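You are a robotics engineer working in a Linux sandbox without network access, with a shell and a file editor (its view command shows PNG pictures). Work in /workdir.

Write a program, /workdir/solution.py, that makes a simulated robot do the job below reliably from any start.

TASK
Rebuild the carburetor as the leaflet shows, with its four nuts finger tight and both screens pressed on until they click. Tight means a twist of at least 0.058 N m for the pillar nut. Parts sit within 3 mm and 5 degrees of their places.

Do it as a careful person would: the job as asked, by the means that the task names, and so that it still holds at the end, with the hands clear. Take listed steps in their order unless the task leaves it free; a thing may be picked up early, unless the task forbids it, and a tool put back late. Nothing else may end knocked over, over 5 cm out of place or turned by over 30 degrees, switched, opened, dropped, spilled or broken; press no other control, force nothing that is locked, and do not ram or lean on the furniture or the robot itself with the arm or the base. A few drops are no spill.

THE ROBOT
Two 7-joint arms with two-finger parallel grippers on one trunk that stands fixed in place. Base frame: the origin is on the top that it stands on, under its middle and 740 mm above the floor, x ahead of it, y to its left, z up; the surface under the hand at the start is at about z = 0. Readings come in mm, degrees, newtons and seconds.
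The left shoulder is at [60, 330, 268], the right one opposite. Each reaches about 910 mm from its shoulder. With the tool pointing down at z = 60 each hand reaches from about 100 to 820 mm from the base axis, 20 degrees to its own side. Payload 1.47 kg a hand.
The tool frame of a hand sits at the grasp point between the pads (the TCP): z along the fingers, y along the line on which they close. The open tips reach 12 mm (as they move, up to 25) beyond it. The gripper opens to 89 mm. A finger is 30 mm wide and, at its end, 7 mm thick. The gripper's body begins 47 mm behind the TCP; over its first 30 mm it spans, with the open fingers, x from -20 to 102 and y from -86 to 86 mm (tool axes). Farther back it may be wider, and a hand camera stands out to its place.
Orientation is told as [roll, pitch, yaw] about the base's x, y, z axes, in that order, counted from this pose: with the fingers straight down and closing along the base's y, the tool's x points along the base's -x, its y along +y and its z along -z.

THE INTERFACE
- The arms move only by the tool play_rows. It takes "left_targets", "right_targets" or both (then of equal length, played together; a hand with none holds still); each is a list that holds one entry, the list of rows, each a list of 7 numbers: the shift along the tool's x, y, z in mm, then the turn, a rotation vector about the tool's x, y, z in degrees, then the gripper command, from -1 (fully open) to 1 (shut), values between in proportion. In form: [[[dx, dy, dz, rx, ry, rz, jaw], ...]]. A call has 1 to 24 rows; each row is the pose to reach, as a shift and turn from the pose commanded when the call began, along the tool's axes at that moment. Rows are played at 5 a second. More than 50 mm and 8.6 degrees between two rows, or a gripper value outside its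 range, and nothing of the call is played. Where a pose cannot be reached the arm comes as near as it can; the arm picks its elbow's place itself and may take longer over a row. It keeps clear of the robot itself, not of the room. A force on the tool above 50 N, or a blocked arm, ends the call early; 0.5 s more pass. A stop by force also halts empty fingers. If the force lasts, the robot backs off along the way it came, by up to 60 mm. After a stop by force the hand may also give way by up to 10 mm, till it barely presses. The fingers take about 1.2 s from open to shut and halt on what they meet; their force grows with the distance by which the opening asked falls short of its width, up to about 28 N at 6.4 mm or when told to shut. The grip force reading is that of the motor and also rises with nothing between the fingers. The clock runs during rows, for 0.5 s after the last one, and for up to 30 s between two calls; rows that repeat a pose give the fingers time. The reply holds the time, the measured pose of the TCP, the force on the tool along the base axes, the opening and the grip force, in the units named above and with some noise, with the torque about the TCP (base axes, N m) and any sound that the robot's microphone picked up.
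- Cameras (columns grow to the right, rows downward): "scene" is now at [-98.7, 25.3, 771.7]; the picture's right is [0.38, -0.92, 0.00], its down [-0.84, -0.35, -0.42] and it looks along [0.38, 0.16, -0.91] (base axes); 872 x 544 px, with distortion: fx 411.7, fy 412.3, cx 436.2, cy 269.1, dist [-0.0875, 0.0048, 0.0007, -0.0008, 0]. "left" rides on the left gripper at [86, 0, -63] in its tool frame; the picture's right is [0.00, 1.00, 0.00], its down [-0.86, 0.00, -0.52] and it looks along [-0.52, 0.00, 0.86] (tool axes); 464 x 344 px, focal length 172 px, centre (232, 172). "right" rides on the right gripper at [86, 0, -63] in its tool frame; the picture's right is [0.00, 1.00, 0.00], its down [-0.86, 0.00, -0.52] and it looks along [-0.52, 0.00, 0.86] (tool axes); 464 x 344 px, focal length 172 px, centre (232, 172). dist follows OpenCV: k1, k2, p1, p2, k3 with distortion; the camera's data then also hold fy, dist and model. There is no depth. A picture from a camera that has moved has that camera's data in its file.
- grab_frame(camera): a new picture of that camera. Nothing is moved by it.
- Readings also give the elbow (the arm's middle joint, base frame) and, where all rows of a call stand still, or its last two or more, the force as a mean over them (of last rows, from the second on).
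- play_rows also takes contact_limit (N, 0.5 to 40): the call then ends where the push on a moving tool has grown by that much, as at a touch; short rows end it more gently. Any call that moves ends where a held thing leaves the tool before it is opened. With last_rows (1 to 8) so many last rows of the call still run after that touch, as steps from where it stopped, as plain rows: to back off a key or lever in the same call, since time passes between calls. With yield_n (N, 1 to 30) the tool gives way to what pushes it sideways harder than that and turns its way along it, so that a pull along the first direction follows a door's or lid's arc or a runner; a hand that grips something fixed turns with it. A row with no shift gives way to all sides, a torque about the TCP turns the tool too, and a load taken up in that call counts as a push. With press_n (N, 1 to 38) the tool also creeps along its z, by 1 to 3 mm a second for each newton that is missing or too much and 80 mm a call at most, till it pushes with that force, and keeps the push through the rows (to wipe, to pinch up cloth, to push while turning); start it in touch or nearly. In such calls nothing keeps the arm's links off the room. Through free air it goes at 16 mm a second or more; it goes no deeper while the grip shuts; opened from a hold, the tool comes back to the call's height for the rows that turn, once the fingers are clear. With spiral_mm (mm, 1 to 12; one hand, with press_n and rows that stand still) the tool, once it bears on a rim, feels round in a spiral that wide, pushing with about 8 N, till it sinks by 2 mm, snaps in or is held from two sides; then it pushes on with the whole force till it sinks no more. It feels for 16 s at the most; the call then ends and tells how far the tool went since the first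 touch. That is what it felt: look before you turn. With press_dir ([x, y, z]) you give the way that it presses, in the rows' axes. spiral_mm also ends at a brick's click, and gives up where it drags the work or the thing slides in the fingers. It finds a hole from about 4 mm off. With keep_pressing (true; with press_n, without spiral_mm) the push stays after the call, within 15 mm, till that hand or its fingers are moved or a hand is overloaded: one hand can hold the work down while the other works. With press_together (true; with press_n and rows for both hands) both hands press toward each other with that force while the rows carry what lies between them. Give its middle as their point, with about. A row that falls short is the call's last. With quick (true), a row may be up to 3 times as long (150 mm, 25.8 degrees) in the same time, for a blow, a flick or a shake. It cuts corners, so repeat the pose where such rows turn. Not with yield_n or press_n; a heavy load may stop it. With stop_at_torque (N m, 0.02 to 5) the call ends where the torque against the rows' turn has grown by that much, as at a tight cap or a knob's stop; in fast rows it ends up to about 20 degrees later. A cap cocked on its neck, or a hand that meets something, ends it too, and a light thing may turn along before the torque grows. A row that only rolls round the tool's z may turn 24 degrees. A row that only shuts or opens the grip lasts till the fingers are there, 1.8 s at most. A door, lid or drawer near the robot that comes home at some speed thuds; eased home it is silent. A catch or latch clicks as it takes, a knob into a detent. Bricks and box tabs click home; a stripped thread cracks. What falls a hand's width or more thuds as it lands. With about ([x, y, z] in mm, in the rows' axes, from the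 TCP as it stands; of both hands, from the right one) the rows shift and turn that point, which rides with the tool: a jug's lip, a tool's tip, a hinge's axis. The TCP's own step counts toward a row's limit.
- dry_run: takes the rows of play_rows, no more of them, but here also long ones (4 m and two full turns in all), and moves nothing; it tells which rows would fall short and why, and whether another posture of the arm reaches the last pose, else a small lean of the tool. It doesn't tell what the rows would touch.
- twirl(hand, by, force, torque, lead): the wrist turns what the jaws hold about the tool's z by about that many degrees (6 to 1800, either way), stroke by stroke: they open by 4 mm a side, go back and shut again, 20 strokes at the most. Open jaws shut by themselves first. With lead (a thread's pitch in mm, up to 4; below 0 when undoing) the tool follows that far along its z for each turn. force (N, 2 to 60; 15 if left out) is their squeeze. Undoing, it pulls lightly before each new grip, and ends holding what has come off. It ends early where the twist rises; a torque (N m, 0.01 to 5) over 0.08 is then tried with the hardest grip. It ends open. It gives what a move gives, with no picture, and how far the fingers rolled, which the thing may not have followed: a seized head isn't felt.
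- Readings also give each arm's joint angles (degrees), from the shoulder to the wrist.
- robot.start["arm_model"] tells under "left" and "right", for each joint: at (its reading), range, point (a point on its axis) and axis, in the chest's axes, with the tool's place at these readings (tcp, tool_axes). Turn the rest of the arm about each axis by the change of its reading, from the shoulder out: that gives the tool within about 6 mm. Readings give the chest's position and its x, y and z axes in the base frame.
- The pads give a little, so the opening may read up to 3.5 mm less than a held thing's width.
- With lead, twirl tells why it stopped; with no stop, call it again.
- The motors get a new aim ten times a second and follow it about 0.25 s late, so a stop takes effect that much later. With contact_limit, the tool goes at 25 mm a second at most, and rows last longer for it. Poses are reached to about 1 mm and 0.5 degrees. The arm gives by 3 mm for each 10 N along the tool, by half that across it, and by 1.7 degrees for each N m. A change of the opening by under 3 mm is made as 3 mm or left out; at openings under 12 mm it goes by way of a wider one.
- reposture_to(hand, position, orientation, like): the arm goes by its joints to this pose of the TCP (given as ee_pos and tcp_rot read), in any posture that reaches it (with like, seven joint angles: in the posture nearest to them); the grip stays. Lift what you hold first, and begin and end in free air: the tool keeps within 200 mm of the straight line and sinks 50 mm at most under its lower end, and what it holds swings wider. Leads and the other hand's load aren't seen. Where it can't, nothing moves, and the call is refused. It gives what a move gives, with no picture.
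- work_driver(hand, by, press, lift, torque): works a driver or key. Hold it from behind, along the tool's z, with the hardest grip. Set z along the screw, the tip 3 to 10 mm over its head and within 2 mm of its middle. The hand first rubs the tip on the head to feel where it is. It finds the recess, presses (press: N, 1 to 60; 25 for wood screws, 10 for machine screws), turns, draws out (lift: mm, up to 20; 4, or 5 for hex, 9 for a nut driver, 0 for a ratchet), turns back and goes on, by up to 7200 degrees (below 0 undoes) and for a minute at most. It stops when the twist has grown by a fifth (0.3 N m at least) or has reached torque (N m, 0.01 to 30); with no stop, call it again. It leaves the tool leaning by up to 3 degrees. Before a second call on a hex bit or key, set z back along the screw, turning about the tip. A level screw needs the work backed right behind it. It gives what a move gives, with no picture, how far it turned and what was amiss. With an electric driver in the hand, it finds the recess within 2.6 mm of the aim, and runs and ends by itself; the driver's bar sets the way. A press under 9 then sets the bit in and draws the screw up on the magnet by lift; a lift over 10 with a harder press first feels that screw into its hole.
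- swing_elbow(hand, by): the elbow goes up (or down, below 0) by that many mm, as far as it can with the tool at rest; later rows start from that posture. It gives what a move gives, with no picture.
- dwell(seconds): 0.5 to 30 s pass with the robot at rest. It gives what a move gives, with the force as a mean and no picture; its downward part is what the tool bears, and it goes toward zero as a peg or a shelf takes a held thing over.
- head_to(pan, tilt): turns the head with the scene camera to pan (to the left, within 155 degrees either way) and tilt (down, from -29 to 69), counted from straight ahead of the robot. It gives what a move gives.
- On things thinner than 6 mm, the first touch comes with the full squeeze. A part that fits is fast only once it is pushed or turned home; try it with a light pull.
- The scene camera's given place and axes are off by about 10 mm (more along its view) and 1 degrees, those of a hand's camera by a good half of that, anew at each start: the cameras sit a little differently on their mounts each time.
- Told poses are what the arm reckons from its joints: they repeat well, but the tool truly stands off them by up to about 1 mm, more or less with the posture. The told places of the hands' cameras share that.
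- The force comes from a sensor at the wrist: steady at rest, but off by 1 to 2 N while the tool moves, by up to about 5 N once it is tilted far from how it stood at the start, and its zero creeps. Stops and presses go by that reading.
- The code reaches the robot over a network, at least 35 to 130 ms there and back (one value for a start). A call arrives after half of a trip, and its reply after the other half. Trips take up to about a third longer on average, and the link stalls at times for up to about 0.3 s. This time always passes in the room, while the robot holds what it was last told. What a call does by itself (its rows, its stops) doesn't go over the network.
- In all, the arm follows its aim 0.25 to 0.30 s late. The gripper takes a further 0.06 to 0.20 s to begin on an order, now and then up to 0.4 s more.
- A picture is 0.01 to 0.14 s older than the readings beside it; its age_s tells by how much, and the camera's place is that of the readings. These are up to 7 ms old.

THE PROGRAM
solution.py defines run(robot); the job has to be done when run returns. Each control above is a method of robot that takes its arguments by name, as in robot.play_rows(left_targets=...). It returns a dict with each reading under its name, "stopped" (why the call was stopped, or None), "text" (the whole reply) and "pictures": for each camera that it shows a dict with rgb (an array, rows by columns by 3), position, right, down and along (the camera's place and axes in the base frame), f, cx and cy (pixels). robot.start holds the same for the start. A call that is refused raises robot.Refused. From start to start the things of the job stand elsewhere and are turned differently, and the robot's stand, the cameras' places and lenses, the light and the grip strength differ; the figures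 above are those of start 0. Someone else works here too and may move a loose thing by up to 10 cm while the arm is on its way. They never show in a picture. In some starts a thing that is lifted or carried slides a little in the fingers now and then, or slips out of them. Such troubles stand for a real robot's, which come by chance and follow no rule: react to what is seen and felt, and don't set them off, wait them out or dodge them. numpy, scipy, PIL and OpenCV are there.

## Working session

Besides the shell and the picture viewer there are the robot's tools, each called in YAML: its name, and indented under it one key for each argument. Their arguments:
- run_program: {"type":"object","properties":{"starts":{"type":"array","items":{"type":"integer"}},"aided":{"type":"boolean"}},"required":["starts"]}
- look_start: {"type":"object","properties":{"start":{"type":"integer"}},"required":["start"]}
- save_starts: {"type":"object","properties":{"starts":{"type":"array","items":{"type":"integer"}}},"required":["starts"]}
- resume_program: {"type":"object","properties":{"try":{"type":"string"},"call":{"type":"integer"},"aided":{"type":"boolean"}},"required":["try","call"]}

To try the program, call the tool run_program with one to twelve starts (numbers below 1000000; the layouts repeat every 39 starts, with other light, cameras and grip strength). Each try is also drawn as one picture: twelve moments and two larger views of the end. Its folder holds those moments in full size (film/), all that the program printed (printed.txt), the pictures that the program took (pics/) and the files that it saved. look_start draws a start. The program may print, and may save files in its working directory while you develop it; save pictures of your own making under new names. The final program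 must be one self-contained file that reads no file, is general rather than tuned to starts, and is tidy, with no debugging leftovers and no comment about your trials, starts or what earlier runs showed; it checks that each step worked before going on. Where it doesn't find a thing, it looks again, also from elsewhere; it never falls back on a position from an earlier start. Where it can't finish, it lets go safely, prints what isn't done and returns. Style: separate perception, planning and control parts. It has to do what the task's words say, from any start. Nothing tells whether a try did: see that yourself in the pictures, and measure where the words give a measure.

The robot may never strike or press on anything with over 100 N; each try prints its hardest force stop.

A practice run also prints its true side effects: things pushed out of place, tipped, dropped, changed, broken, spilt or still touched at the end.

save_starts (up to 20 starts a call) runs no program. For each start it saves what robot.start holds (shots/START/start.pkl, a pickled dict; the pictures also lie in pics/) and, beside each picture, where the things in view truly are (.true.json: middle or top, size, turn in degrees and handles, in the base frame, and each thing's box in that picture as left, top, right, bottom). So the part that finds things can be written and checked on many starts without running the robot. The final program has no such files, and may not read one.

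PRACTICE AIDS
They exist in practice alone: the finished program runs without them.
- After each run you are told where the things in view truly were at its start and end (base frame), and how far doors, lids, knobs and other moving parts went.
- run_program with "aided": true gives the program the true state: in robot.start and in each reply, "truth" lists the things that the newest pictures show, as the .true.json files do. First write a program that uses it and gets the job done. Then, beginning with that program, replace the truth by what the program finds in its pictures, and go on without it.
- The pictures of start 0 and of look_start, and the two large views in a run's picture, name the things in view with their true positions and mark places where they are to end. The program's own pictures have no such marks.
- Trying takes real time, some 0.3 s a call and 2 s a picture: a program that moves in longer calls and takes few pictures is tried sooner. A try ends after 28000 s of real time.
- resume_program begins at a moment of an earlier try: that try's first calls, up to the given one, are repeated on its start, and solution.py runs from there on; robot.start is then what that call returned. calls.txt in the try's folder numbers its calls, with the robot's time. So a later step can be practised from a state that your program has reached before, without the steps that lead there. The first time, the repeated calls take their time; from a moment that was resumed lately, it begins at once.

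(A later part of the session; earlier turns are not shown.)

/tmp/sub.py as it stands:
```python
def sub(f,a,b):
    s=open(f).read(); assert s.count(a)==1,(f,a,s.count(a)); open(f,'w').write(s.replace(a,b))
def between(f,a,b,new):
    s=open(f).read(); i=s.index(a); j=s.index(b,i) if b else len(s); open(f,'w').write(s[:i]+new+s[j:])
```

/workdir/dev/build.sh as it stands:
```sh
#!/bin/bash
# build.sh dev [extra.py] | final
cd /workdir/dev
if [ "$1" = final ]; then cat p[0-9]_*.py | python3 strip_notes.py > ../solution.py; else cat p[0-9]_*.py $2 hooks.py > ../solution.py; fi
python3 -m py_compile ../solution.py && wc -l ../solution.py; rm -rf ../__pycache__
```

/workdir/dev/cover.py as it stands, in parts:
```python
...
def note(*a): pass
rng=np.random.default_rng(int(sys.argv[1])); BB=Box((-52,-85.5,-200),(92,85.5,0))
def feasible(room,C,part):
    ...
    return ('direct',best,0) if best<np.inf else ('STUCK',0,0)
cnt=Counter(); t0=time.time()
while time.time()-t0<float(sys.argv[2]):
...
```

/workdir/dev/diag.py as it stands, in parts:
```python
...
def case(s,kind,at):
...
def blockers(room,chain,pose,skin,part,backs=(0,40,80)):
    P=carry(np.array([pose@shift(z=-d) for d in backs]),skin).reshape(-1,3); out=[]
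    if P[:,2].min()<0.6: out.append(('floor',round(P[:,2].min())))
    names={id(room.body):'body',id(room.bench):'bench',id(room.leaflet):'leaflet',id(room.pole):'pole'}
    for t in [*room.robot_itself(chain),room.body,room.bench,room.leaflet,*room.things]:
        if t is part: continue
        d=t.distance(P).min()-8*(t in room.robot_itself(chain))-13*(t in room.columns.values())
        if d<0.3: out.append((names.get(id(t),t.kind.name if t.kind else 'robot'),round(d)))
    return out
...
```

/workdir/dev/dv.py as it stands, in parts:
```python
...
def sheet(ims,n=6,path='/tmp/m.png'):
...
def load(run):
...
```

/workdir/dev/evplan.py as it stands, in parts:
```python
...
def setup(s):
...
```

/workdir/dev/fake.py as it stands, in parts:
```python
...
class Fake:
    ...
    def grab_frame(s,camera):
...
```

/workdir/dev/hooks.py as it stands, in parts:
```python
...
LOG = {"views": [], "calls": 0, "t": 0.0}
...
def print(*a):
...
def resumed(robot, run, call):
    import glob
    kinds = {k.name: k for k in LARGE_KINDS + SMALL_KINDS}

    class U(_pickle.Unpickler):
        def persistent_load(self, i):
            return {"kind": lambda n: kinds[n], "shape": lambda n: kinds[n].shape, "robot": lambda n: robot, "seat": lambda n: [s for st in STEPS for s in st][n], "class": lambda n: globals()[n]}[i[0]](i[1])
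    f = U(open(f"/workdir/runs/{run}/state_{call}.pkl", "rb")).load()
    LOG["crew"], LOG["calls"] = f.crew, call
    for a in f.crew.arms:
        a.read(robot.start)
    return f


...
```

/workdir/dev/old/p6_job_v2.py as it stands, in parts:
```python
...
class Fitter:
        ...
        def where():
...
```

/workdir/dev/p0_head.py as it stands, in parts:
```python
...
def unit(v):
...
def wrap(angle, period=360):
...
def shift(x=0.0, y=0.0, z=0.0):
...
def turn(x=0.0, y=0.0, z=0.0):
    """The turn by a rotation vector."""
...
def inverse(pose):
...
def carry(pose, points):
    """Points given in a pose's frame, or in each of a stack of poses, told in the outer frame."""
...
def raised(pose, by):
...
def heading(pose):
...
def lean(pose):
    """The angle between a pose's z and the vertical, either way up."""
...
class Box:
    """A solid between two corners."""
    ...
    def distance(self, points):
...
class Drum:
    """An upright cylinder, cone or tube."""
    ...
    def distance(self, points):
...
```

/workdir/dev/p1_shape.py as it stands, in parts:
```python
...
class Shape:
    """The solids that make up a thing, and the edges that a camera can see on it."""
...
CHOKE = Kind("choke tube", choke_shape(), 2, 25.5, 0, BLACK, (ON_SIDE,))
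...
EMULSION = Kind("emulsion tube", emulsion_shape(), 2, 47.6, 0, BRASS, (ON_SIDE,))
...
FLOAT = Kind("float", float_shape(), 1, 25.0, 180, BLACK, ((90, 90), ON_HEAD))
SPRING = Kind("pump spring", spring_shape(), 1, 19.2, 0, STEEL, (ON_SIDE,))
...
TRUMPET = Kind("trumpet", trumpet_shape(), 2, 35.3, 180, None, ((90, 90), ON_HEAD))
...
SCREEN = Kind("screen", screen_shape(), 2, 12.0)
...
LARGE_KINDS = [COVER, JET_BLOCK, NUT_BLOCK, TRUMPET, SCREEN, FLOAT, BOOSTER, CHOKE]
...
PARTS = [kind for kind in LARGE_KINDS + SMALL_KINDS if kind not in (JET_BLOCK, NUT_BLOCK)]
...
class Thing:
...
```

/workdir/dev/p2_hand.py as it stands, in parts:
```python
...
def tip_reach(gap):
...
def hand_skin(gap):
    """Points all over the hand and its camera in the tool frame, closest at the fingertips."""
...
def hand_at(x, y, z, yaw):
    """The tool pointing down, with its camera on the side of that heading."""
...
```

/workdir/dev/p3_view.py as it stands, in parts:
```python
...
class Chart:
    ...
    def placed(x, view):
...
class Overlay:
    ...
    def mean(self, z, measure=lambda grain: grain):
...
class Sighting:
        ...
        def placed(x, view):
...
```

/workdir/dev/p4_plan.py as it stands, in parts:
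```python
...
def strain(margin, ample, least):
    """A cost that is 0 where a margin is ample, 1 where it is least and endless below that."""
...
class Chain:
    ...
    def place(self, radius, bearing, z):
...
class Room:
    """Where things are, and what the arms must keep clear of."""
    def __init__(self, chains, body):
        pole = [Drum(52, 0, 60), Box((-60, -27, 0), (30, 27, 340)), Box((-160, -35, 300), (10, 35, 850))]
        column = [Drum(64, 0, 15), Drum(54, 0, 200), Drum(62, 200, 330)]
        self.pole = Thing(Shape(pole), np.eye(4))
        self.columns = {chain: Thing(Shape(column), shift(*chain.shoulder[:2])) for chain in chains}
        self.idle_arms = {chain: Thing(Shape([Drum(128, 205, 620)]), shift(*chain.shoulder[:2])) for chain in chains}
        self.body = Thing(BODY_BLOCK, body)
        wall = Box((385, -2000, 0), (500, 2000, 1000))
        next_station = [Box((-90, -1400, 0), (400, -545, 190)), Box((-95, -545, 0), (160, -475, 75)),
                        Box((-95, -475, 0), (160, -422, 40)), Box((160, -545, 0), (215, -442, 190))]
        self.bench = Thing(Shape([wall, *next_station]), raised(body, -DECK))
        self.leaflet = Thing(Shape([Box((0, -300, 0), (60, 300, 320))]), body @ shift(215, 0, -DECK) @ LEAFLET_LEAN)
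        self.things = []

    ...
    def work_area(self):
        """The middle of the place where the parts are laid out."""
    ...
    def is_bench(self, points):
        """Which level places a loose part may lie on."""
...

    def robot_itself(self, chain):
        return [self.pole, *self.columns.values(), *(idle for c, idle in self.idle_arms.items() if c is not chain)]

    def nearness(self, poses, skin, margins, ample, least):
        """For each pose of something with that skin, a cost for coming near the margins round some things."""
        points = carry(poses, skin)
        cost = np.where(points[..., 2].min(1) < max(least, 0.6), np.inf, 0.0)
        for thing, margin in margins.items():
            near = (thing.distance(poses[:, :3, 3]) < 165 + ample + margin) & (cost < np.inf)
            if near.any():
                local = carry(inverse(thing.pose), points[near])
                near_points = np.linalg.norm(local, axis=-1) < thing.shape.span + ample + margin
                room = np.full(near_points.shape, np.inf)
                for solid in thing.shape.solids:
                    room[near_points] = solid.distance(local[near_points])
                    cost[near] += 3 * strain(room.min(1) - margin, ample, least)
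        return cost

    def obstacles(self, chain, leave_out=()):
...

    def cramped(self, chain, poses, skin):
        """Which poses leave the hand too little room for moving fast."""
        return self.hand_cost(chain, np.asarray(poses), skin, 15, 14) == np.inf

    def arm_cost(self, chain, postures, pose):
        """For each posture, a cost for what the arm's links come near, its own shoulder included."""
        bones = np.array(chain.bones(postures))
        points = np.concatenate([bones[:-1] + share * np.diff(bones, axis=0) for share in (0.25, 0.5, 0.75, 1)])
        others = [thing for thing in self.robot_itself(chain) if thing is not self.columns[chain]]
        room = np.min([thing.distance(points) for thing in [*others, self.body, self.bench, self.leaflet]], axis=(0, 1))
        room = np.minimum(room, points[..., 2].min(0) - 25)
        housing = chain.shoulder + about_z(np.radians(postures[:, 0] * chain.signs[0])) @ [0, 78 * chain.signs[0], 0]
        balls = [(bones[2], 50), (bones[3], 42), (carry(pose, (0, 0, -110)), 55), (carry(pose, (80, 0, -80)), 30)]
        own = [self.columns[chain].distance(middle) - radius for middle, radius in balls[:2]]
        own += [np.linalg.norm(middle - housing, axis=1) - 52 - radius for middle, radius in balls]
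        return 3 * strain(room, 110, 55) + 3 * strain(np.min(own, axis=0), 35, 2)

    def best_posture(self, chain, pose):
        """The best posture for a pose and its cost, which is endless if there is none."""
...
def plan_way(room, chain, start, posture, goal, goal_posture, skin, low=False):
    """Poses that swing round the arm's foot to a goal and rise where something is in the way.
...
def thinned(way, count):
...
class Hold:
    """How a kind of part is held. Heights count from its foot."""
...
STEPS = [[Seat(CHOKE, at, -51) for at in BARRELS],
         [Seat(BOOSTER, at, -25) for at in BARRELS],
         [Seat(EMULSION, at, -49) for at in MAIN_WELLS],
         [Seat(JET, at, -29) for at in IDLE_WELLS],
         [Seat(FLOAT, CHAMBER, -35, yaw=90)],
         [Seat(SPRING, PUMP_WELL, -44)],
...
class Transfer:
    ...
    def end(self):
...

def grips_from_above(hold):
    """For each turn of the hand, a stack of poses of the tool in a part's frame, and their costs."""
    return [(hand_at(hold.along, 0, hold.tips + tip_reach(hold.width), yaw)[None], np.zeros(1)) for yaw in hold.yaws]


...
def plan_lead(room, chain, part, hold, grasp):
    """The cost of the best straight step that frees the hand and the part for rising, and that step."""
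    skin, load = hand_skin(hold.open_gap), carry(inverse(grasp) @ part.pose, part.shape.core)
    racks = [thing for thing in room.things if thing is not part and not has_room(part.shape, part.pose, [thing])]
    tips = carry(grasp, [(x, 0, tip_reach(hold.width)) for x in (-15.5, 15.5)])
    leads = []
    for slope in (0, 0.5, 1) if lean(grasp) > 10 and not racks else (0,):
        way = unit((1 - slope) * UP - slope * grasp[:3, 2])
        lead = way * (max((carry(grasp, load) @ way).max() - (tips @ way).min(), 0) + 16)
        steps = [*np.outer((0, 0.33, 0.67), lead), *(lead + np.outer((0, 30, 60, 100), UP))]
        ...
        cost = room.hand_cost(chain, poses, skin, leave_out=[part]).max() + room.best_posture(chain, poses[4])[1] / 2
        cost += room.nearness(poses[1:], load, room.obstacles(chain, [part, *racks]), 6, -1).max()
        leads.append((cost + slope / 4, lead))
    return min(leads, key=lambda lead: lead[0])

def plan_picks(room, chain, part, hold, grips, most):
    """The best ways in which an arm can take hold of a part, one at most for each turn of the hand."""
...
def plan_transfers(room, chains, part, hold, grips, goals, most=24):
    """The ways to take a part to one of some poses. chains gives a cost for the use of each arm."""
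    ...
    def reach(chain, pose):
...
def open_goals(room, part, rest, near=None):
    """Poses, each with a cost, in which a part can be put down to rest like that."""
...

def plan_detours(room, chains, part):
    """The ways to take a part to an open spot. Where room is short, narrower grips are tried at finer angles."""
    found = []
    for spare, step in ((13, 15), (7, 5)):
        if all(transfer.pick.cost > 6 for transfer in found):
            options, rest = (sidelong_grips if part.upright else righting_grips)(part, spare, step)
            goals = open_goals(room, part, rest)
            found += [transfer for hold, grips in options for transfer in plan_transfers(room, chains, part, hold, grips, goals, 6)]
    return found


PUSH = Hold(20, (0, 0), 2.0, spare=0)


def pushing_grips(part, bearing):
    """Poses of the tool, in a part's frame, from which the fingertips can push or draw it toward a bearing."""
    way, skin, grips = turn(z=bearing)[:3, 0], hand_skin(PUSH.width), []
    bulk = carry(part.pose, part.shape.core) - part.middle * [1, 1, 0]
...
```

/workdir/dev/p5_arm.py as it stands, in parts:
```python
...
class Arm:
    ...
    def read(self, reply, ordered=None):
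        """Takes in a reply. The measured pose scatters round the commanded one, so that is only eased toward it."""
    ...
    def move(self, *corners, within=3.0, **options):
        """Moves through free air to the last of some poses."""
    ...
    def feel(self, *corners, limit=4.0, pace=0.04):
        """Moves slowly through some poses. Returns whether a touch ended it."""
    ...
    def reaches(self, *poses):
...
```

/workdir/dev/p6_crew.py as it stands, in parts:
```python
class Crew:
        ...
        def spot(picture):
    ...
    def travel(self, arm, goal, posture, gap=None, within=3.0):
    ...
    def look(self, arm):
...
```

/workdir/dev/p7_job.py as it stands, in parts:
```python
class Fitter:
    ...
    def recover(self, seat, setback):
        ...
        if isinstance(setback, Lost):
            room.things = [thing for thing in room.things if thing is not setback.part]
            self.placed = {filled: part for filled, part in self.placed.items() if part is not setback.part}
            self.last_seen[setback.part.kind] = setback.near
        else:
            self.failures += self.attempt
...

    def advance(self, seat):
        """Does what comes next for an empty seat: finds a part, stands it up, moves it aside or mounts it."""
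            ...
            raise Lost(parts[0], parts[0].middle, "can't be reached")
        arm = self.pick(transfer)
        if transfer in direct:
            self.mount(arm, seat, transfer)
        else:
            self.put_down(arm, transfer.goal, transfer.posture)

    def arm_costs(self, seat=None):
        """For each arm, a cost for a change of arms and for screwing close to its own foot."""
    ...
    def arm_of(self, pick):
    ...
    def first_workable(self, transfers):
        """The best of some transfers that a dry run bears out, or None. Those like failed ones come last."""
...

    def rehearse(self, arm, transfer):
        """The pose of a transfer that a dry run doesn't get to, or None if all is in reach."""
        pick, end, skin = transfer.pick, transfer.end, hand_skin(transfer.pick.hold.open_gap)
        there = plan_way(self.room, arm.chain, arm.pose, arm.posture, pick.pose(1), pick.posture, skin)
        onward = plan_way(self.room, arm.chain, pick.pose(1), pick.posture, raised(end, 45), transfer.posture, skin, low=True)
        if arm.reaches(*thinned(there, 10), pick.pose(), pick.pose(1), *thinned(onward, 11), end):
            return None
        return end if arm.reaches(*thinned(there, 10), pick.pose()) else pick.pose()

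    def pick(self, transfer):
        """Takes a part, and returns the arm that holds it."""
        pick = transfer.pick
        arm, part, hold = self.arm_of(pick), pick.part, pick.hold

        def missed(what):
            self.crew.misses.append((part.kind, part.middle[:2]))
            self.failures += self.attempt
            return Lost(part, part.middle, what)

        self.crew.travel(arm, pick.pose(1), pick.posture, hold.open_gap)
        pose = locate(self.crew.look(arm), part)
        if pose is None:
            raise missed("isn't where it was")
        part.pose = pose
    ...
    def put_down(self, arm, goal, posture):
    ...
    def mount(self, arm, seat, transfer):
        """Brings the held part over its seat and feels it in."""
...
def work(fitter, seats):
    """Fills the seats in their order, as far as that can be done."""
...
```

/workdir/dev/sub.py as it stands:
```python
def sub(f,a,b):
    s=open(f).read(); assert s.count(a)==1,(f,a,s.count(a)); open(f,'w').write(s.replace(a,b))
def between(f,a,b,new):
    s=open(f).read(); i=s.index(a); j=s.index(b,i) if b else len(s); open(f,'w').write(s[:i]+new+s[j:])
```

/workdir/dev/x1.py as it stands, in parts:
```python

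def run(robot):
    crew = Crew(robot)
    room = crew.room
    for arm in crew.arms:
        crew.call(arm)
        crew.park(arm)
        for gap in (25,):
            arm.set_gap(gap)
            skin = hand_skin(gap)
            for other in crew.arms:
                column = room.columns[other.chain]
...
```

```bash
cd /workdir/dev; cat > /tmp/a.py <<'EOF'
exec(open('sub.py').read())
between('p4_plan.py','    def nearness(self','    def cramped(self','''    def nearness(self, poses, skin, things, ample, least):
        """For each pose of something with that skin, a cost for coming near the bench or some things."""
        points = carry(poses, skin)
        cost = np.where(points[..., 2].min(1) < max(least, 0.6), np.inf, 0.0)
        for thing in things:
            near = (thing.distance(poses[:, :3, 3]) < 165 + ample) & (cost < np.inf)
            if near.any():
                local = carry(inverse(thing.pose), points[near])
                near_points = np.linalg.norm(local, axis=-1) < thing.shape.span + ample
                room = np.full(near_points.shape, np.inf)
                for solid in thing.shape.solids:
                    room[near_points] = solid.distance(local[near_points])
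                    cost[near] += 3 * strain(room.min(1), ample, least)
        return cost

    def hand_cost(self, chain, poses, skin, ample=14.0, least=0.3, leave_out=()):
        things = [*self.shunned, *self.other_arms(chain), self.body, self.bench, self.leaflet, *self.things]
        return self.nearness(poses, skin, [thing for thing in things if thing not in leave_out], ample, least)

    def part_cost(self, poses, skin, leave_out):
        things = [self.pole, *self.columns.values(), self.body, self.bench, self.leaflet, *self.things]
        return self.nearness(poses, skin, [thing for thing in things if thing not in leave_out], 6, -1)

''')
between('p4_plan.py','    def robot_itself(self','    def nearness(self','''    def other_arms(self, chain):
        return [idle for other, idle in self.idle_arms.items() if other is not chain]

''')
sub('p4_plan.py','''        others = [thing for thing in self.robot_itself(chain) if thing is not self.columns[chain]]
''','''        others = [self.pole, *self.other_arms(chain), *(column for other, column in self.columns.items() if other is not chain)]
''')
sub('p4_plan.py','''        self.idle_arms = {chain: Thing(Shape([Drum(128, 205, 620)]), shift(*chain.shoulder[:2])) for chain in chains}
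''','''        self.idle_arms = {chain: Thing(Shape([Drum(136, 197, 620)]), shift(*chain.shoulder[:2])) for chain in chains}
        # The robot keeps its hands farther from itself than a touch would need.
        round_pole = [Drum(60, 0, 68), Box((-68, -35, 0), (38, 35, 340)), Box((-168, -43, 292), (18, 43, 850))]
        round_column = Shape([Drum(73, 0, 60, top_radius=77), Drum(75, 60, 190), Drum(83, 190, 350)])
        self.shunned = [Thing(Shape(round_pole), np.eye(4)), *(Thing(round_column, c.pose) for c in self.columns.values())]
''')
sub('p4_plan.py',"room.nearness(poses[1:], load, room.obstacles(chain, [part, *racks]), 6, -1).max()","room.part_cost(poses[1:], load, [part, *racks]).max()")
sub('p4_plan.py','''def grips_from_above(''','''class Push(Transfer):
    """A transfer in which the part slides over the bench in front of the fingertips."""


def grips_from_above(''')
between('p4_plan.py','PUSH = Hold(',None,'''def pushing_grips(part, hold, bearing):
    """Poses of the tool, in a part's frame, from which the fingertips can push or draw it toward a bearing."""
    way, skin, grips = turn(z=bearing)[:3, 0], hand_skin(hold.width), []
    bulk = carry(part.pose, part.shape.core) - part.middle * [1, 1, 0]
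    for aside in (0, 15, -15, 180, 165, 195):
        for slant in range(-70, 71, 7):
            pose = hand_at(0, 0, 0, bearing + aside) @ turn(y=slant) @ shift(z=-tip_reach(hold.width))
            pose = raised(pose, hold.tips - carry(pose, skin)[:, 2].min())
            points = carry(pose, skin)
            low = points[points[:, 2] < bulk[:, 2].max() + 4]
            front = low[(low @ way - 0.02 * low[:, 2]).argmax()]
            if front[2] < hold.tips + part.shape.bounds.half[:2].min() and front @ way < 20:
                pose = shift(*(part.middle + way * ((bulk @ way).min() - front @ way - PUSHING_RUN))[:2]) @ pose
                grips.append((inverse(part.pose) @ pose, abs(wrap(aside, 180)) / 15 + abs(slant) / 70))
    return np.array([grip for grip, _ in grips]), np.array([cost for _, cost in grips])


PUSHING_RUN = 8.0


def plan_pushes(room, chains, part):
    """The ways to push a part that no hand can get round to where there is more room."""
    def openness(step):
        walls = [room.body, room.leaflet, room.pole, *room.columns.values()]
        return np.sort([wall.distance(part.middle + step) for wall in walls])[:2] @ (1.3, 1)

    hold = Hold(20 * (part.kind in LARGE_KINDS), (0, 0), 2.0, spare=0)
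    skin, found = hand_skin(hold.width), []
    for bearing in range(0, 360, 10):
        steps = np.outer((10, 20, 30, 40, 50, 65, 80), turn(z=bearing)[:3, 0])
        goals = np.array([shift(*step) @ part.pose for step in steps])
        slides = room.part_cost(raised(goals, 1), part.shape.core, [part])
        gains = np.array([openness(step - PUSHING_RUN * unit(step)) - openness(0) for step in steps])
        losses = np.where((gains > 2) & (np.arange(len(steps)) > 1), -gains / 3, np.inf)
        if (np.maximum.accumulate(slides) + losses).min() == np.inf:
            continue
        grips, costs = pushing_grips(part, hold, bearing)
        for chain, extra in chains.items():
            def worth(grips, skin):
                tight = np.array([room.hand_cost(chain, goal @ grips, skin, leave_out=[part]) for goal in goals])
                return np.maximum.accumulate(tight / 3 + slides[:, None]) + losses[:, None]

            rough = worth(grips, skin[::5]).min(0) + costs
            options = [(grips[[k]], costs[[k]]) for k in np.argsort(rough)[:8] if rough[k] < np.inf]
            for pick in plan_picks(room, chain, part, hold, options, 3):
                exact = worth(pick.grip[None], skin)[:, 0]
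                posture, cost = room.best_posture(chain, goals[exact.argmin()] @ pick.grip)
                if cost + exact.min() < np.inf:
                    found.append(Push(extra + pick.cost + cost + exact.min(), pick, goals[exact.argmin()], posture))
    return found


''')
sub('diag.py',"[*room.robot_itself(chain),room.body","[*room.shunned,room.body")
sub('diag.py',"-8*(t in room.robot_itself(chain))-13*(t in room.columns.values())","")
EOF
python3 - < /tmp/a.py; cat /tmp/cover5.txt | tail -4
cat > evpush.py <<'EOF'
exec(open('cover.py').read().split('cnt=Counter()')[0].replace("int(sys.argv[1])","0"))
def story(s,kind,at,yaw):
    room,C,b,part=case(s,kind,at); part.pose=shift(*at)@turn(z=yaw); out=[]
    for _ in range(4):
        r=feasible(room,C,part); out.append(f"{r[0]} {r[1]:.1f} {r[2]:.0f}")
        if r[0]!='STUCK': break
        t=time.time(); P=plan_pushes(room,{c:0 for c in C.values()},part)
        if not P: out.append('NO PUSH'); break
        p=min(P,key=lambda p:p.cost); step=p.goal[:3,3]-part.pose[:3,3]
        out.append(f"push({len(P)},{time.time()-t:.0f}s) {p.cost:.1f} {step[:2].round()} z{p.end[:3,2].round(1)}")
        part.pose=shift(*(step-PUSHING_RUN*unit(step)))@part.pose
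    print(s,kind.name,at,' | '.join(out),flush=True)
EOF
cat > /tmp/b.py <<'EOF'
exec(open('evpush.py').read())
for c in [(16,SCREEN,(172,315),0),(18,TRUMPET,(210,325),90),(4,SPRING,(127,-288),0),(10,FLOAT,(144,284),30),(6,CHOKE,(170,313),0)]: story(*c)
EOF
python3 - < /tmp/b.py
```

```text
6 choke tube [170. 313.] 44 rel [-85.  38.] d [ 27. 268.  14. 282.] STUCK 0 0
6 pillar nut [144. 279.] 50 rel [-111.    4.] d [ 24. 235.  48. 316.] aside7 9.0 49
1 float [157. 373.] 40 rel [-97. 348.] d [  5. 300. 239. 348.] STUCK 0 0
11 screen [224. 394.] -47 rel [-81. -30.] d [ 82. 355.   0. 269.] aside13 13.1 56
16 screen (172, 315) STUCK 0.0 0 | push(15,7s) 2.5 [ 0. 50.] z[-0.2  0.6 -0.7] | STUCK 0.0 0 | push(5,4s) 3.9 [ -0. -80.] z[-0.2 -0.7 -0.7] | aside13 8.8 56
18 trumpet (210, 325) aside7 13.0 63
4 pump spring (127, -288) STUCK 0.0 0 | NO PUSH
10 float (144, 284) aside13 5.8 28
6 choke tube (170, 313) STUCK 0.0 0 | NO PUSH
```

```bash
cd /workdir/dev; pkill -f cover.py; cat > cover2.py <<'EOF'
exec(open('evpush.py').read())
rng=np.random.default_rng(int(sys.argv[1])); cnt=Counter(); t0=time.time()
while time.time()-t0<float(sys.argv[2]):
    s=rng.choice(list(RUNS)); kind=rng.choice([k for k in PARTS for _ in range(k.count) if k is not EMULSION])
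    room,C,b,part=case(s,kind,(300,0)); 
    if part.pose[2,3]>1: continue
    for _ in range(60):
        at=room.work_area()+rng.uniform(-1,1,2)*(260,380); yaw=rng.uniform(0,360); part.pose=shift(*at)@turn(z=yaw)
        P=carry(part.pose,part.shape.bounds.skin(5) if kind.period else part.shape.edges[:,:3])*[1,1,0]+[0,0,3]
        d=[min(np.hypot(*(P[:,:2]-c.pose[:2,3]).T).min() for c in room.columns.values())-66,room.pole.distance(P).min()-18,BB.distance(carry(inverse(b),P)).min()-1,room.leaflet.distance(P).min()-15]
        if min(d)<0 or not room.is_bench(P.mean(0)) or at[0]<30 or min(t.distance(P).min() for t in room.things if t is not part)<15: continue
        if sorted(d)[0]>15 and sorted(d)[1]>110: cnt['open']+=1; continue
        r=feasible(room,C,part); cnt[r[0]]+=1
        if r[0]=='STUCK': print(f"({s},{kind.name!r},({at[0]:.0f},{at[1]:.0f}),{yaw:.0f}), #",np.round(d),flush=True)
print(cnt)
EOF
(nohup python3 cover2.py 11 900 > /tmp/cover11.txt 2>&1 &)
cat > /tmp/b.py <<'EOF'
exec(open('evpush.py').read())
room,C,b,part=case(16,SCREEN,(172,315))
t=time.time(); P=plan_pushes(room,{c:0 for c in C.values()},part); print(time.time()-t,len(P),part.pose[:3,3],b[:3,3],heading(b))
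for p in sorted(P,key=lambda p:p.cost)[:15]: print(round(p.cost,1),round(p.pick.cost,1),p.pick.chain.shoulder[1],(p.goal[:3,3]-part.pose[:3,3]).round(),round(lean(p.end)),p.end[:3,2].round(2),p.pick.lead.round())
# nearest true parts to the columns
out=[]
for s in range(20):
    room,C,b=setup(s)
    for t in room.things:
        P=carry(t.pose,t.shape.core); d=min(np.hypot(*(P[:,:2]-c.pose[:2,3]).T).min() for c in room.columns.values())
        if d<100: out.append((round(d),s,t.kind.name,t.pose[:2,3].round(),round(room.body.distance(P).min())))
for o in sorted(out,key=lambda o:o[0]): print(o)
print([ (s,setup(s)[2][:2,3].round()) for s in range(20)])
EOF
python3 - < /tmp/b.py
```

```text
6.939258813858032 13 [172.49 315.43  -0.69] [305.11 325.39 118.  ] 0.014323658749081064
2.7 2.3 330.1 [ 0. 50.  0.] 42 [-0.17  0.65 -0.74] [ 1. -6. 15.]
2.8 1.9 330.1 [ 0. 50.  0.] 35 [-0.15  0.55 -0.82] [ 0.  0. 33.]
4.9 4.3 330.1 [ -5. -30.   0.] 56 [-0.14 -0.82 -0.56] [ 2. 13.  9.]
5.4 3.5 330.1 [ 0. 50.  0.] 35 [-0.15  0.55 -0.82] [ 2. -9. 13.]
5.5 4.1 330.1 [-10. -28.   0.] 56 [-0.07 -0.83 -0.56] [ 1. 13.  9.]
5.5 4.2 330.1 [-10. -28.   0.] 63 [-0.08 -0.89 -0.45] [ 1. 14.  7.]
5.6 5.6 330.1 [  0. -30.   0.] 42 [-0.17 -0.65 -0.74] [ 3. 10. 12.]
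7.0 6.3 330.1 [ -5. -30.   0.] 49 [-0.13 -0.74 -0.66] [ 2. 12. 10.]
7.5 5.7 330.1 [  5. -30.   0.] 70 [-0.08 -0.94 -0.34] [ 1.  9. 13.]
7.8 5.2 330.1 [-22.  61.   0.] 63 [-0.3   0.84 -0.45] [  5. -13.   7.]
9.2 6.3 330.1 [14. 38.  0.] 70 [ 0.08  0.94 -0.34] [ 0.  0. 30.]
9.9 6.7 330.1 [-22.  61.   0.] 70 [-0.32  0.88 -0.34] [ 3. -9. 13.]
12.1 7.7 -329.9 [-22.  61.   0.] 63 [-0.3   0.84 -0.45] [  5. -13.   7.]
(77, 19, 'cover', array([211., 228.]), 29)
(79, 6, 'cover', array([146., 475.]), 50)
(88, 16, 'screen', array([172., 315.]), 57)
(89, 0, 'pillar nut', array([ 69., 424.]), 291)
(91, 11, 'booster venturi', array([162., 296.]), 83)
(95, 2, 'trumpet', array([191., 359.]), 229)
(99, 12, 'trumpet', array([142., 230.]), 92)
(100, 10, 'trumpet', array([175., 395.]), 256)
[(0, array([255.,  75.])), (1, array([254.,  25.])), (2, array([305.,  25.])), (3, array([305.,  25.])), (4, array([305.,  25.])), (5, array([305.,  75.])), (6, array([255., 275.])), (7, array([255., -25.])), (8, array([305., 125.])), (9, array([255., -25.])), (10, array([305.,  25.])), (11, array([305., 425.])), (12, array([305., 225.])), (13, array([305.,  26.])), (14, array([305., 224.])), (15, array([304., 425.])), (16, array([305., 325.])), (17, array([305., 325.])), (18, array([305., 325.])), (19, array([306.,  75.]))]
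```

```bash
cd /workdir/dev; cat > /tmp/a.py <<'EOF'
exec(open('sub.py').read())
sub('p4_plan.py',"-gains / 3, np.inf)","-gains / 1.5, np.inf)")
sub('p4_plan.py',"(10, 20, 30, 40, 50, 65, 80)","(10, 20, 28, 36, 44, 54, 66, 80)")
EOF
python3 - < /tmp/a.py
cat > /tmp/b.py <<'EOF'
exec(open('evpush.py').read())
for c in [(16,SCREEN,(172,315),0),(16,SCREEN,(172,335),0),(16,SCREEN,(190,325),0),(16,SCREEN,(215,325),0),(1,FLOAT,(157,373),40),(11,SCREEN,(180,380),0),(12,SCREEN,(180,270),0)]: story(*c)
EOF
python3 - < /tmp/b.py; cat /tmp/cover11.txt
```

```text
16 screen (172, 315) STUCK 0.0 0 | push(17,7s) 1.3 [ 0. 54.] z[-0.2  0.6 -0.7] | aside7 10.0 63
16 screen (172, 335) STUCK 0.0 0 | push(20,7s) 0.1 [  0. -44.] z[-0.2 -0.6 -0.7] | STUCK 0.0 0 | push(3,5s) 2.2 [14. 79.] z[-0.1  0.8 -0.6] | aside13 4.7 56
16 screen (190, 325) STUCK 0.0 0 | push(20,8s) 2.2 [  0. -36.] z[-0.  -0.7 -0.7] | aside7 5.1 63
16 screen (215, 325) STUCK 0.0 0 | push(4,9s) 1.4 [ 0. 80.] z[ 0.2  0.7 -0.7] | aside13 5.8 56
1 float (157, 373) aside13 2.3 28
11 screen (180, 380) aside13 8.0 56
12 screen (180, 270) aside13 4.5 56
(18,'screen',(208,314),207), # [ 55. 279.  15. 282.]
(17,'choke tube',(206,336),199), # [ 62. 306.  28. 300.]
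```

```bash
cd /workdir/dev; cat > /tmp/a.py <<'EOF'
exec(open('sub.py').read())
s=open('p4_plan.py').read()
i=s.index('def plan_detours('); j=s.index('def pushing_grips(')
s=s[:i]+s[j:].replace('''

PUSHING_RUN = 8.0
''','')
s=s.replace('def pushing_grips(','PUSHING_RUN = 8.0\n\n\ndef pushing_grips(')
s=s.rstrip('\n')+'''


def plan_detours(room, chains, part):
    """The ways to take a part to an open spot. Where room is short, narrower grips are tried, and then pushes."""
    found = []
    for spare, step in ((13, 15), (7, 5)):
        if all(transfer.pick.cost > 6 for transfer in found):
            options, rest = (sidelong_grips if part.upright else righting_grips)(part, spare, step)
            goals = open_goals(room, part, rest)
            found += [transfer for hold, grips in options for transfer in plan_transfers(room, chains, part, hold, grips, goals, 6)]
    if all(transfer.pick.cost > 8 for transfer in found):
        found += plan_pushes(room, {chain: cost + 10 for chain, cost in chains.items()}, part)
    return found


'''
open('p4_plan.py','w').write(s)
sub('p7_job.py','''        arm = self.pick(transfer)
        if transfer in direct:
            self.mount(arm, seat, transfer)
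        else:
            self.put_down(arm, transfer.goal, transfer.posture)
''','''        if isinstance(transfer, Push):
            self.push(transfer)
        elif transfer in direct:
            self.mount(self.pick(transfer), seat, transfer)
        else:
            self.put_down(self.pick(transfer), transfer.goal, transfer.posture)
''')
sub('p7_job.py','''            room.things = [thing for thing in room.things if thing is not setback.part]
            self.placed = {filled: part for filled, part in self.placed.items() if part is not setback.part}
            self.last_seen[setback.part.kind] = setback.near
''','''            self.forget(setback.part, setback.near)
''')
sub('p7_job.py','''    def advance(self, seat):''','''    def forget(self, part, near):
        """Marks a part as one that has to be found anew near a place."""
        self.room.things = [thing for thing in self.room.things if thing is not part]
        self.placed = {seat: thing for seat, thing in self.placed.items() if thing is not part}
        self.last_seen[part.kind] = near

    def advance(self, seat):''')
between('p7_job.py','    def rehearse(','    def pick(','''    def rehearse(self, arm, transfer):
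        """The pose of a transfer that a dry run doesn't get to, or None if all is in reach."""
        pick, end, skin = transfer.pick, transfer.end, hand_skin(transfer.pick.hold.open_gap)
        there = thinned(plan_way(self.room, arm.chain, arm.pose, arm.posture, pick.pose(1), pick.posture, skin), 10)
        onward = [] if isinstance(transfer, Push) else [pick.pose(1), *thinned(plan_way(
            self.room, arm.chain, pick.pose(1), pick.posture, raised(end, 45), transfer.posture, skin, low=True), 11)]
        if arm.reaches(*there, pick.pose(), *onward, end):
            return None
        return end if arm.reaches(*there, pick.pose()) else pick.pose()

    def push(self, transfer):
        """Slides a part over the bench. It may stray from the fingertips' way, so it is looked for afterwards."""
        pick, arm = transfer.pick, self.arm_of(transfer.pick)
        self.crew.travel(arm, pick.pose(1), pick.posture, pick.hold.open_gap)
        if not arm.feel(pick.pose(), pace=0.08):
            arm.feel(transfer.end, limit=5, pace=0.08)
            note(" pushed", LOG["reply"]["stopped"], arm.pose[:3, 3] - transfer.end[:3, 3])
            arm.move(pick.pose(), pace=0.3)
        arm.move(pick.pose(1), pace=0.3)
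        self.failures += self.attempt
        self.forget(pick.part, transfer.goal[:2, 3])

''')
open('x1.py','w').write('''

def run(robot):
    f = resumed(robot, "022_start16", 496)
    old = f.room
    room = Room([arm.chain for arm in f.crew.arms], old.body.pose)
    room.things, room.leaflet = old.things, old.leaflet
    f.room = f.crew.room = room
    work(f, [seat for step in STEPS for seat in step if seat not in f.placed])
''')
EOF
python3 - < /tmp/a.py; ./build.sh dev x1.py
```

```text
2424 ../solution.py
```

resume_program:
  try: "022_start16"
  call: 496

```text
start 16: the program ran to its end; ended at 1970 s after 7 calls; force stops 0; side effects: none; picture: runs/025_start16/film.png
truly, at the start (base frame, mm): choke tube middle [278.0, 194.0, 13.0], turned -68.0 degrees; choke tube middle [53.0, 94.0, 13.0], turned 164.0 degrees; booster venturi middle [301.0, 72.0, 12.0], turned 105.0 degrees; booster venturi middle [373.0, 450.0, 12.0], turned -128.0 degrees; emulsion tube middle [480.0, 221.0, 28.0], turned -83.0 degrees; emulsion tube middle [486.0, 175.0, 28.0], turned -74.0 degrees; idle jet middle [398.0, 127.0, 14.0], turned -1.0 degrees; fuel float middle [380.0, -24.0, 17.0], turned 6.0 degrees; pump spring middle [221.0, 23.0, 10.0], turned 22.0 degrees; pump plunger middle [103.0, 85.0, 18.0], turned -27.0 degrees; carburetor cover middle [210.0, 520.0, 17.0], turned 132.0 degrees; air trumpet middle [269.0, 718.0, 18.0], turned 36.0 degrees; air trumpet middle [452.0, 658.0, 18.0], turned -88.0 degrees; pillar nut middle [351.0, 643.0, 25.0], turned -128.0 degrees; pillar nut middle [418.0, 248.0, 25.0], turned 118.0 degrees; pillar nut middle [375.0, 551.0, 25.0], turned 153.0 degrees
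truly, at the end (base frame, mm): booster venturi middle [305.0, 280.0, 105.0], turned -90.0 degrees; pump plunger middle [377.0, 281.0, 112.0], turned 49.0 degrees; carburetor cover middle [325.0, 325.0, 135.0], turned -90.0 degrees; air trumpet middle [305.0, 280.0, 142.0], turned -90.0 degrees; air trumpet middle [305.0, 370.0, 142.0], turned -89.0 degrees; pillar nut middle [347.0, 370.0, 153.0], turned -159.0 degrees; pillar nut middle [263.0, 280.0, 153.0], turned 80.0 degrees; pillar nut middle [263.0, 370.0, 153.0], turned 142.0 degrees; pillar nut middle [347.0, 280.0, 153.0], turned -159.0 degrees; gauze screen middle [171.0, 320.0, 12.0], turned 6.0 degrees; gauze screen middle [305.0, 370.0, 165.0], turned -94.0 degrees; bearing bridge middle [330.0, -720.0, 10.0], turned -88.0 degrees; bearing bridge middle [330.0, -775.0, 10.0], turned -92.0 degrees; jet block middle [489.0, 153.0, 11.0], turned -83.0 degrees; camshaft rest middle [365.0, -617.0, 17.0], turned 0.0 degrees; bridge nut middle [250.0, -105.0, 9.0], turned 90.0 degrees
KeyError: 'left'
```

```bash
cd /workdir/runs; cut -c1-220 025_start16/notes.txt; cat 025_start16/calls.txt | tail -8 | cut -c1-200
```

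```text
[497 0s] PLAN screen [173. 315.] left 13.45 2.3 lean 42 42 lead [ 1. -6. 15.] gap 20 to [173. 369.  -1.] [ 105.   73. -135.  151.   42.   94.  -85.]
[501 1966s]  pushed stopped in row 10 (left hand): the force on the tool changed by as much as was asked; the commanded pose now lies on the row's line, as far along as the tool got [  0.52 -29.19   0.06]
[503 1970s] CRASH Traceback (most recent call last):
  File "solution.py", line 2415, in run
    _run(_Spy(robot))
    ~~~~^^^^^^^^^^^^^
  File "solution.py", line 2305, in run
    work(f, [seat for step in STEPS for seat in step if seat not in f.placed])
    ~~~~^^^^^^^^^^^^^^^^^^^^^^^^^^^^^^^^^^^^^^^^^^^^^^^^^^^^^^^^^^^^^^^^^^^^^^
  File "solution.py", line 2290, in work
    fitter.fit(seat)
    ~~~~~~~~~~^^^^^^
  File "solution.py", line 1939, in fit
    self.advance(seat)
    ~~~~~~~~~~~~^^^^^^
  File "solution.py", line 1976, in advance
    return self.crew.seek(kind, near)
           ~~~~~~~~~~~~~~^^^^^^^^^^^^
  File "solution.py", line 1886, in seek
    views += self.look_at(room.bench_cells(middle, reach), 1.1)
             ~~~~~~~~~~~~^^^^^^^^^^^^^^^^^^^^^^^^^^^^^^^^^^^^^^
  File "solution.py", line 1856, in look_at
    tours = self.plan_views(cells, need, height)
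  File "solution.py", line 1850, in plan_views
    lens = View(self.robot.start["pictures"]["left"], np.eye(4))
                ~~~~~~~~~~~~~~~~~~~~~~~~~~~~^^^^^^^^
KeyError: 'left'

[503 1970s] real 42.74 cpu 9.51 wall 09:33:05
496 1943.7 s play_rows
497 1952.9 s dry_run
498 1956.5 s play_rows
499 1961.6 s play_rows
500 1963.9 s play_rows
501 1966.5 s play_rows
502 1968.2 s play_rows
503 1969.9 s play_rows
```

```bash
cd /workdir/runs/025_start16; ls film pics | head -40; cd /workdir/dev; python3 - <<'EOF'
import cv2,glob,numpy as np
F=sorted(glob.glob('/workdir/runs/025_start16/film/*'))
print(len(F),cv2.imread(F[0]).shape)
EOF
```

```text
film:
00_1942s.png
01_1942s.png
02_1942s.png
03_1942s.png
04_1942s.png
05_1942s.png
06_1970s.png
07_1970s.png
08_1970s.png
09_1970s.png
10_1970s.png
11_1970s.png
12 (400, 640, 3)ls: cannot access 'pics': No such file or directory
```

View /workdir/runs/025_start16/film.png

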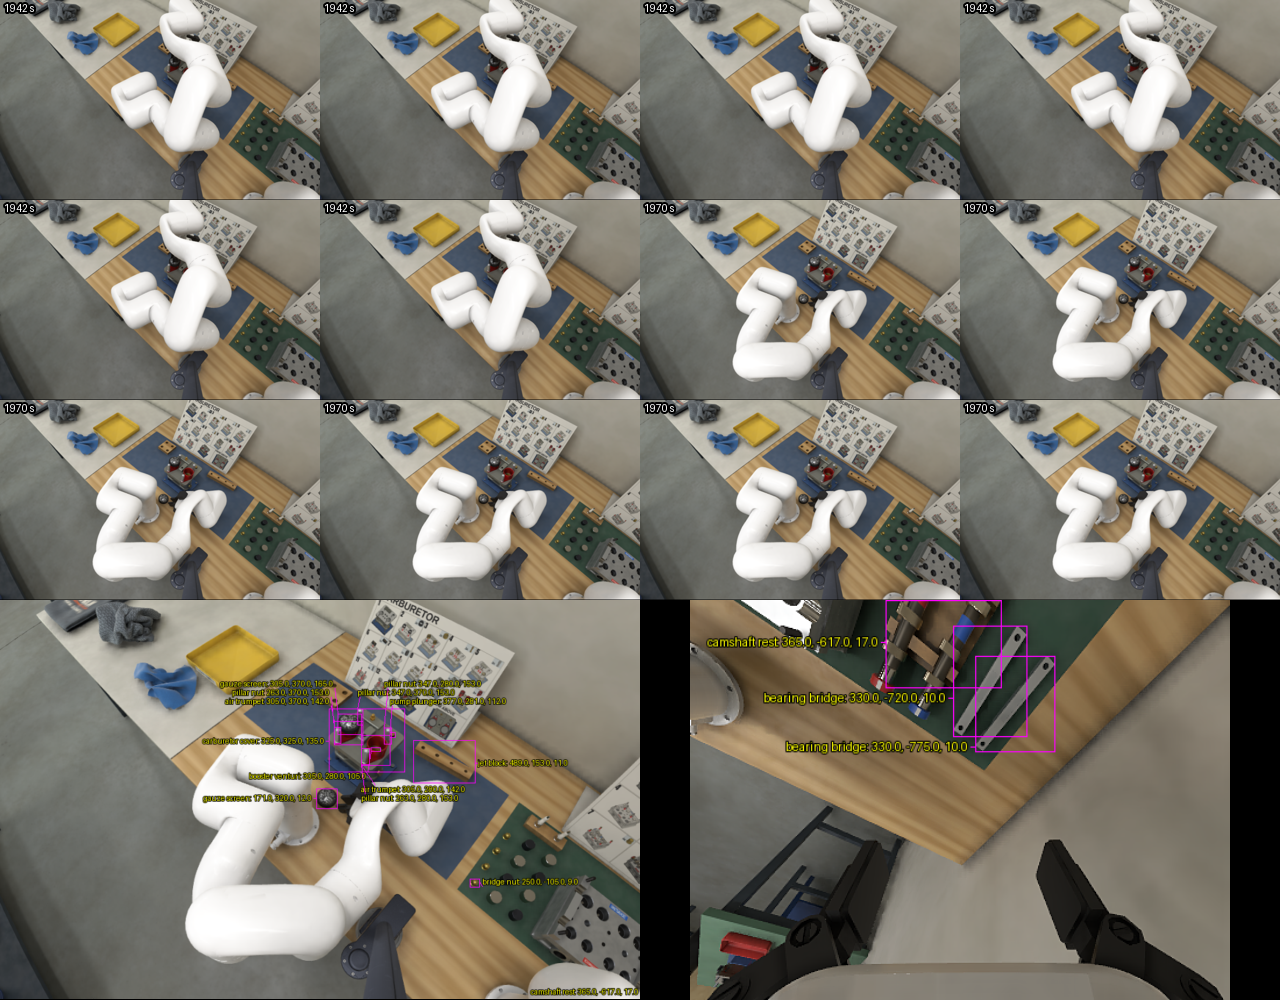

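```bash
cd /workdir/dev; cat > /tmp/a.py <<'EOF'
exec(open('sub.py').read())
sub('hooks.py','''        a.read(robot.start)
''','''        a.read(robot.start)
    robot.start.setdefault("pictures", {})["left"] = robot.grab_frame(camera="left")["pictures"]["left"]
''')
open('x1.py','w').write('''

def run(robot):
    f = resumed(robot, "022_start16", 496)
    old = f.room
    room = Room([arm.chain for arm in f.crew.arms], old.body.pose)
    room.things, room.leaflet = old.things, old.leaflet
    f.room = f.crew.room = room
    part = next(t for t in room.things if t.kind is SCREEN and t not in f.placed.values())
    transfer = f.first_workable(plan_pushes(room, f.arm_costs(), part))
    pick, arm = transfer.pick, f.arm_of(transfer.pick)
    f.crew.travel(arm, pick.pose(1), pick.posture, pick.hold.open_gap)
    arm.feel(pick.pose(), pace=0.08)
    for k in range(1, 10):
        stopped = arm.feel(between(pick.pose(), transfer.end, k / 9), limit=6, pace=0.08)
        note(k, stopped, arm.pose[:3, 3] - pick.pose()[:3, 3], arm.force, arm.torque, arm.gap)
        if k in (2, 4, 6, 9):
            arm.look()
        if np.linalg.norm(arm.force) > 15:
            break
    arm.move(pick.pose(), pace=0.3)
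    arm.look()
''')
EOF
python3 - < /tmp/a.py; ./build.sh dev x1.py
```

```text
2438 ../solution.py
```

resume_program:
  try: "022_start16"
  call: 496

```text
start 16: the program ran to its end; ended at 1977 s after 20 calls; force stops 0; side effects: none; picture: runs/026_start16/film.png
truly, at the start (base frame, mm): choke tube middle [278.0, 194.0, 13.0], turned -68.0 degrees; choke tube middle [53.0, 94.0, 13.0], turned 164.0 degrees; booster venturi middle [301.0, 72.0, 12.0], turned 105.0 degrees; booster venturi middle [373.0, 450.0, 12.0], turned -128.0 degrees; emulsion tube middle [480.0, 221.0, 28.0], turned -83.0 degrees; emulsion tube middle [486.0, 175.0, 28.0], turned -74.0 degrees; idle jet middle [398.0, 127.0, 14.0], turned -1.0 degrees; fuel float middle [380.0, -24.0, 17.0], turned 6.0 degrees; pump spring middle [221.0, 23.0, 10.0], turned 22.0 degrees; pump plunger middle [103.0, 85.0, 18.0], turned -27.0 degrees; carburetor cover middle [210.0, 520.0, 17.0], turned 132.0 degrees; air trumpet middle [269.0, 718.0, 18.0], turned 36.0 degrees; air trumpet middle [452.0, 658.0, 18.0], turned -88.0 degrees; pillar nut middle [351.0, 643.0, 25.0], turned -128.0 degrees; pillar nut middle [418.0, 248.0, 25.0], turned 118.0 degrees; pillar nut middle [375.0, 551.0, 25.0], turned 153.0 degrees
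truly, at the end (base frame, mm): booster venturi middle [305.0, 280.0, 105.0], turned -90.0 degrees; pump plunger middle [377.0, 281.0, 112.0], turned 49.0 degrees; carburetor cover middle [325.0, 325.0, 135.0], turned -90.0 degrees; air trumpet middle [305.0, 280.0, 142.0], turned -90.0 degrees; air trumpet middle [305.0, 370.0, 142.0], turned -89.0 degrees; pillar nut middle [347.0, 370.0, 153.0], turned -159.0 degrees; pillar nut middle [263.0, 280.0, 153.0], turned 80.0 degrees; pillar nut middle [263.0, 370.0, 153.0], turned 142.0 degrees; pillar nut middle [347.0, 280.0, 153.0], turned -159.0 degrees; gauze screen middle [169.0, 334.0, 12.0], turned 7.0 degrees; gauze screen middle [305.0, 370.0, 165.0], turned -94.0 degrees; bearing bridge middle [330.0, -720.0, 10.0], turned -88.0 degrees; bearing bridge middle [330.0, -775.0, 10.0], turned -92.0 degrees; jet block middle [489.0, 153.0, 11.0], turned -83.0 degrees; camshaft rest middle [365.0, -617.0, 17.0], turned 0.0 degrees; bridge nut middle [250.0, -105.0, 9.0], turned 90.0 degrees
```

```bash
cd /workdir/dev; cut -c1-200 ../runs/026_start16/notes.txt; python3 - <<'EOF'
exec(open('dv.py').read())
L,V=load('026_start16')
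sheet([cv2.resize(v.rgb[60:300,90:374],None,fx=1.5,fy=1.5) for v in V],3)
EOF
```

```text
[498 0s] PLAN screen [173. 315.] left 1.45 2.3 lean 42 42 lead [ 1. -6. 15.] gap 20 to [173. 369.  -1.] [ 105.   73. -135.  151.   42.   94.  -85.]
[502 1961s] 1 False [ 0.62  6.11 -0.14] [0.9 1.4 1.4] [-0.31  0.04  0.12] 19.5
[503 1963s] 2 False [ 0.42 12.01 -0.24] [0.8 1.5 1. ] [-0.28  0.04  0.11] 19.5
[505 1964s] 3 False [ 0.72 18.01 -0.14] [0.9 1.4 1. ] [-0.27  0.06  0.11] 19.5
[506 1966s] 4 False [-0.18 23.61  0.16] [1.2 0.7 2.8] [-0.3   0.02  0.11] 19.5
[508 1968s] 5 False [ 0.22 29.21  0.26] [1.  0.4 3.3] [-0.34  0.02  0.11] 19.5
[509 1970s] 6 False [ 1.02 35.21  0.56] [ 0.6 -0.6  4.6] [-0.36  0.04  0.11] 19.5
[511 1971s] 7 True [ 0.42 37.31  0.76] [0.9 1.3 1.3] [-0.28  0.05  0.12] 19.5
[512 1973s] 8 True [ 0.02 40.51 -0.24] [0.8 1.3 1. ] [-0.26  0.05  0.11] 19.5
[513 1974s] 9 True [-0.18 42.91  0.56] [0.9 1.3 1.5] [-0.31  0.06  0.12] 19.5
[516 1976s] real 49.78 cpu 4.83 wall 09:36:49
```

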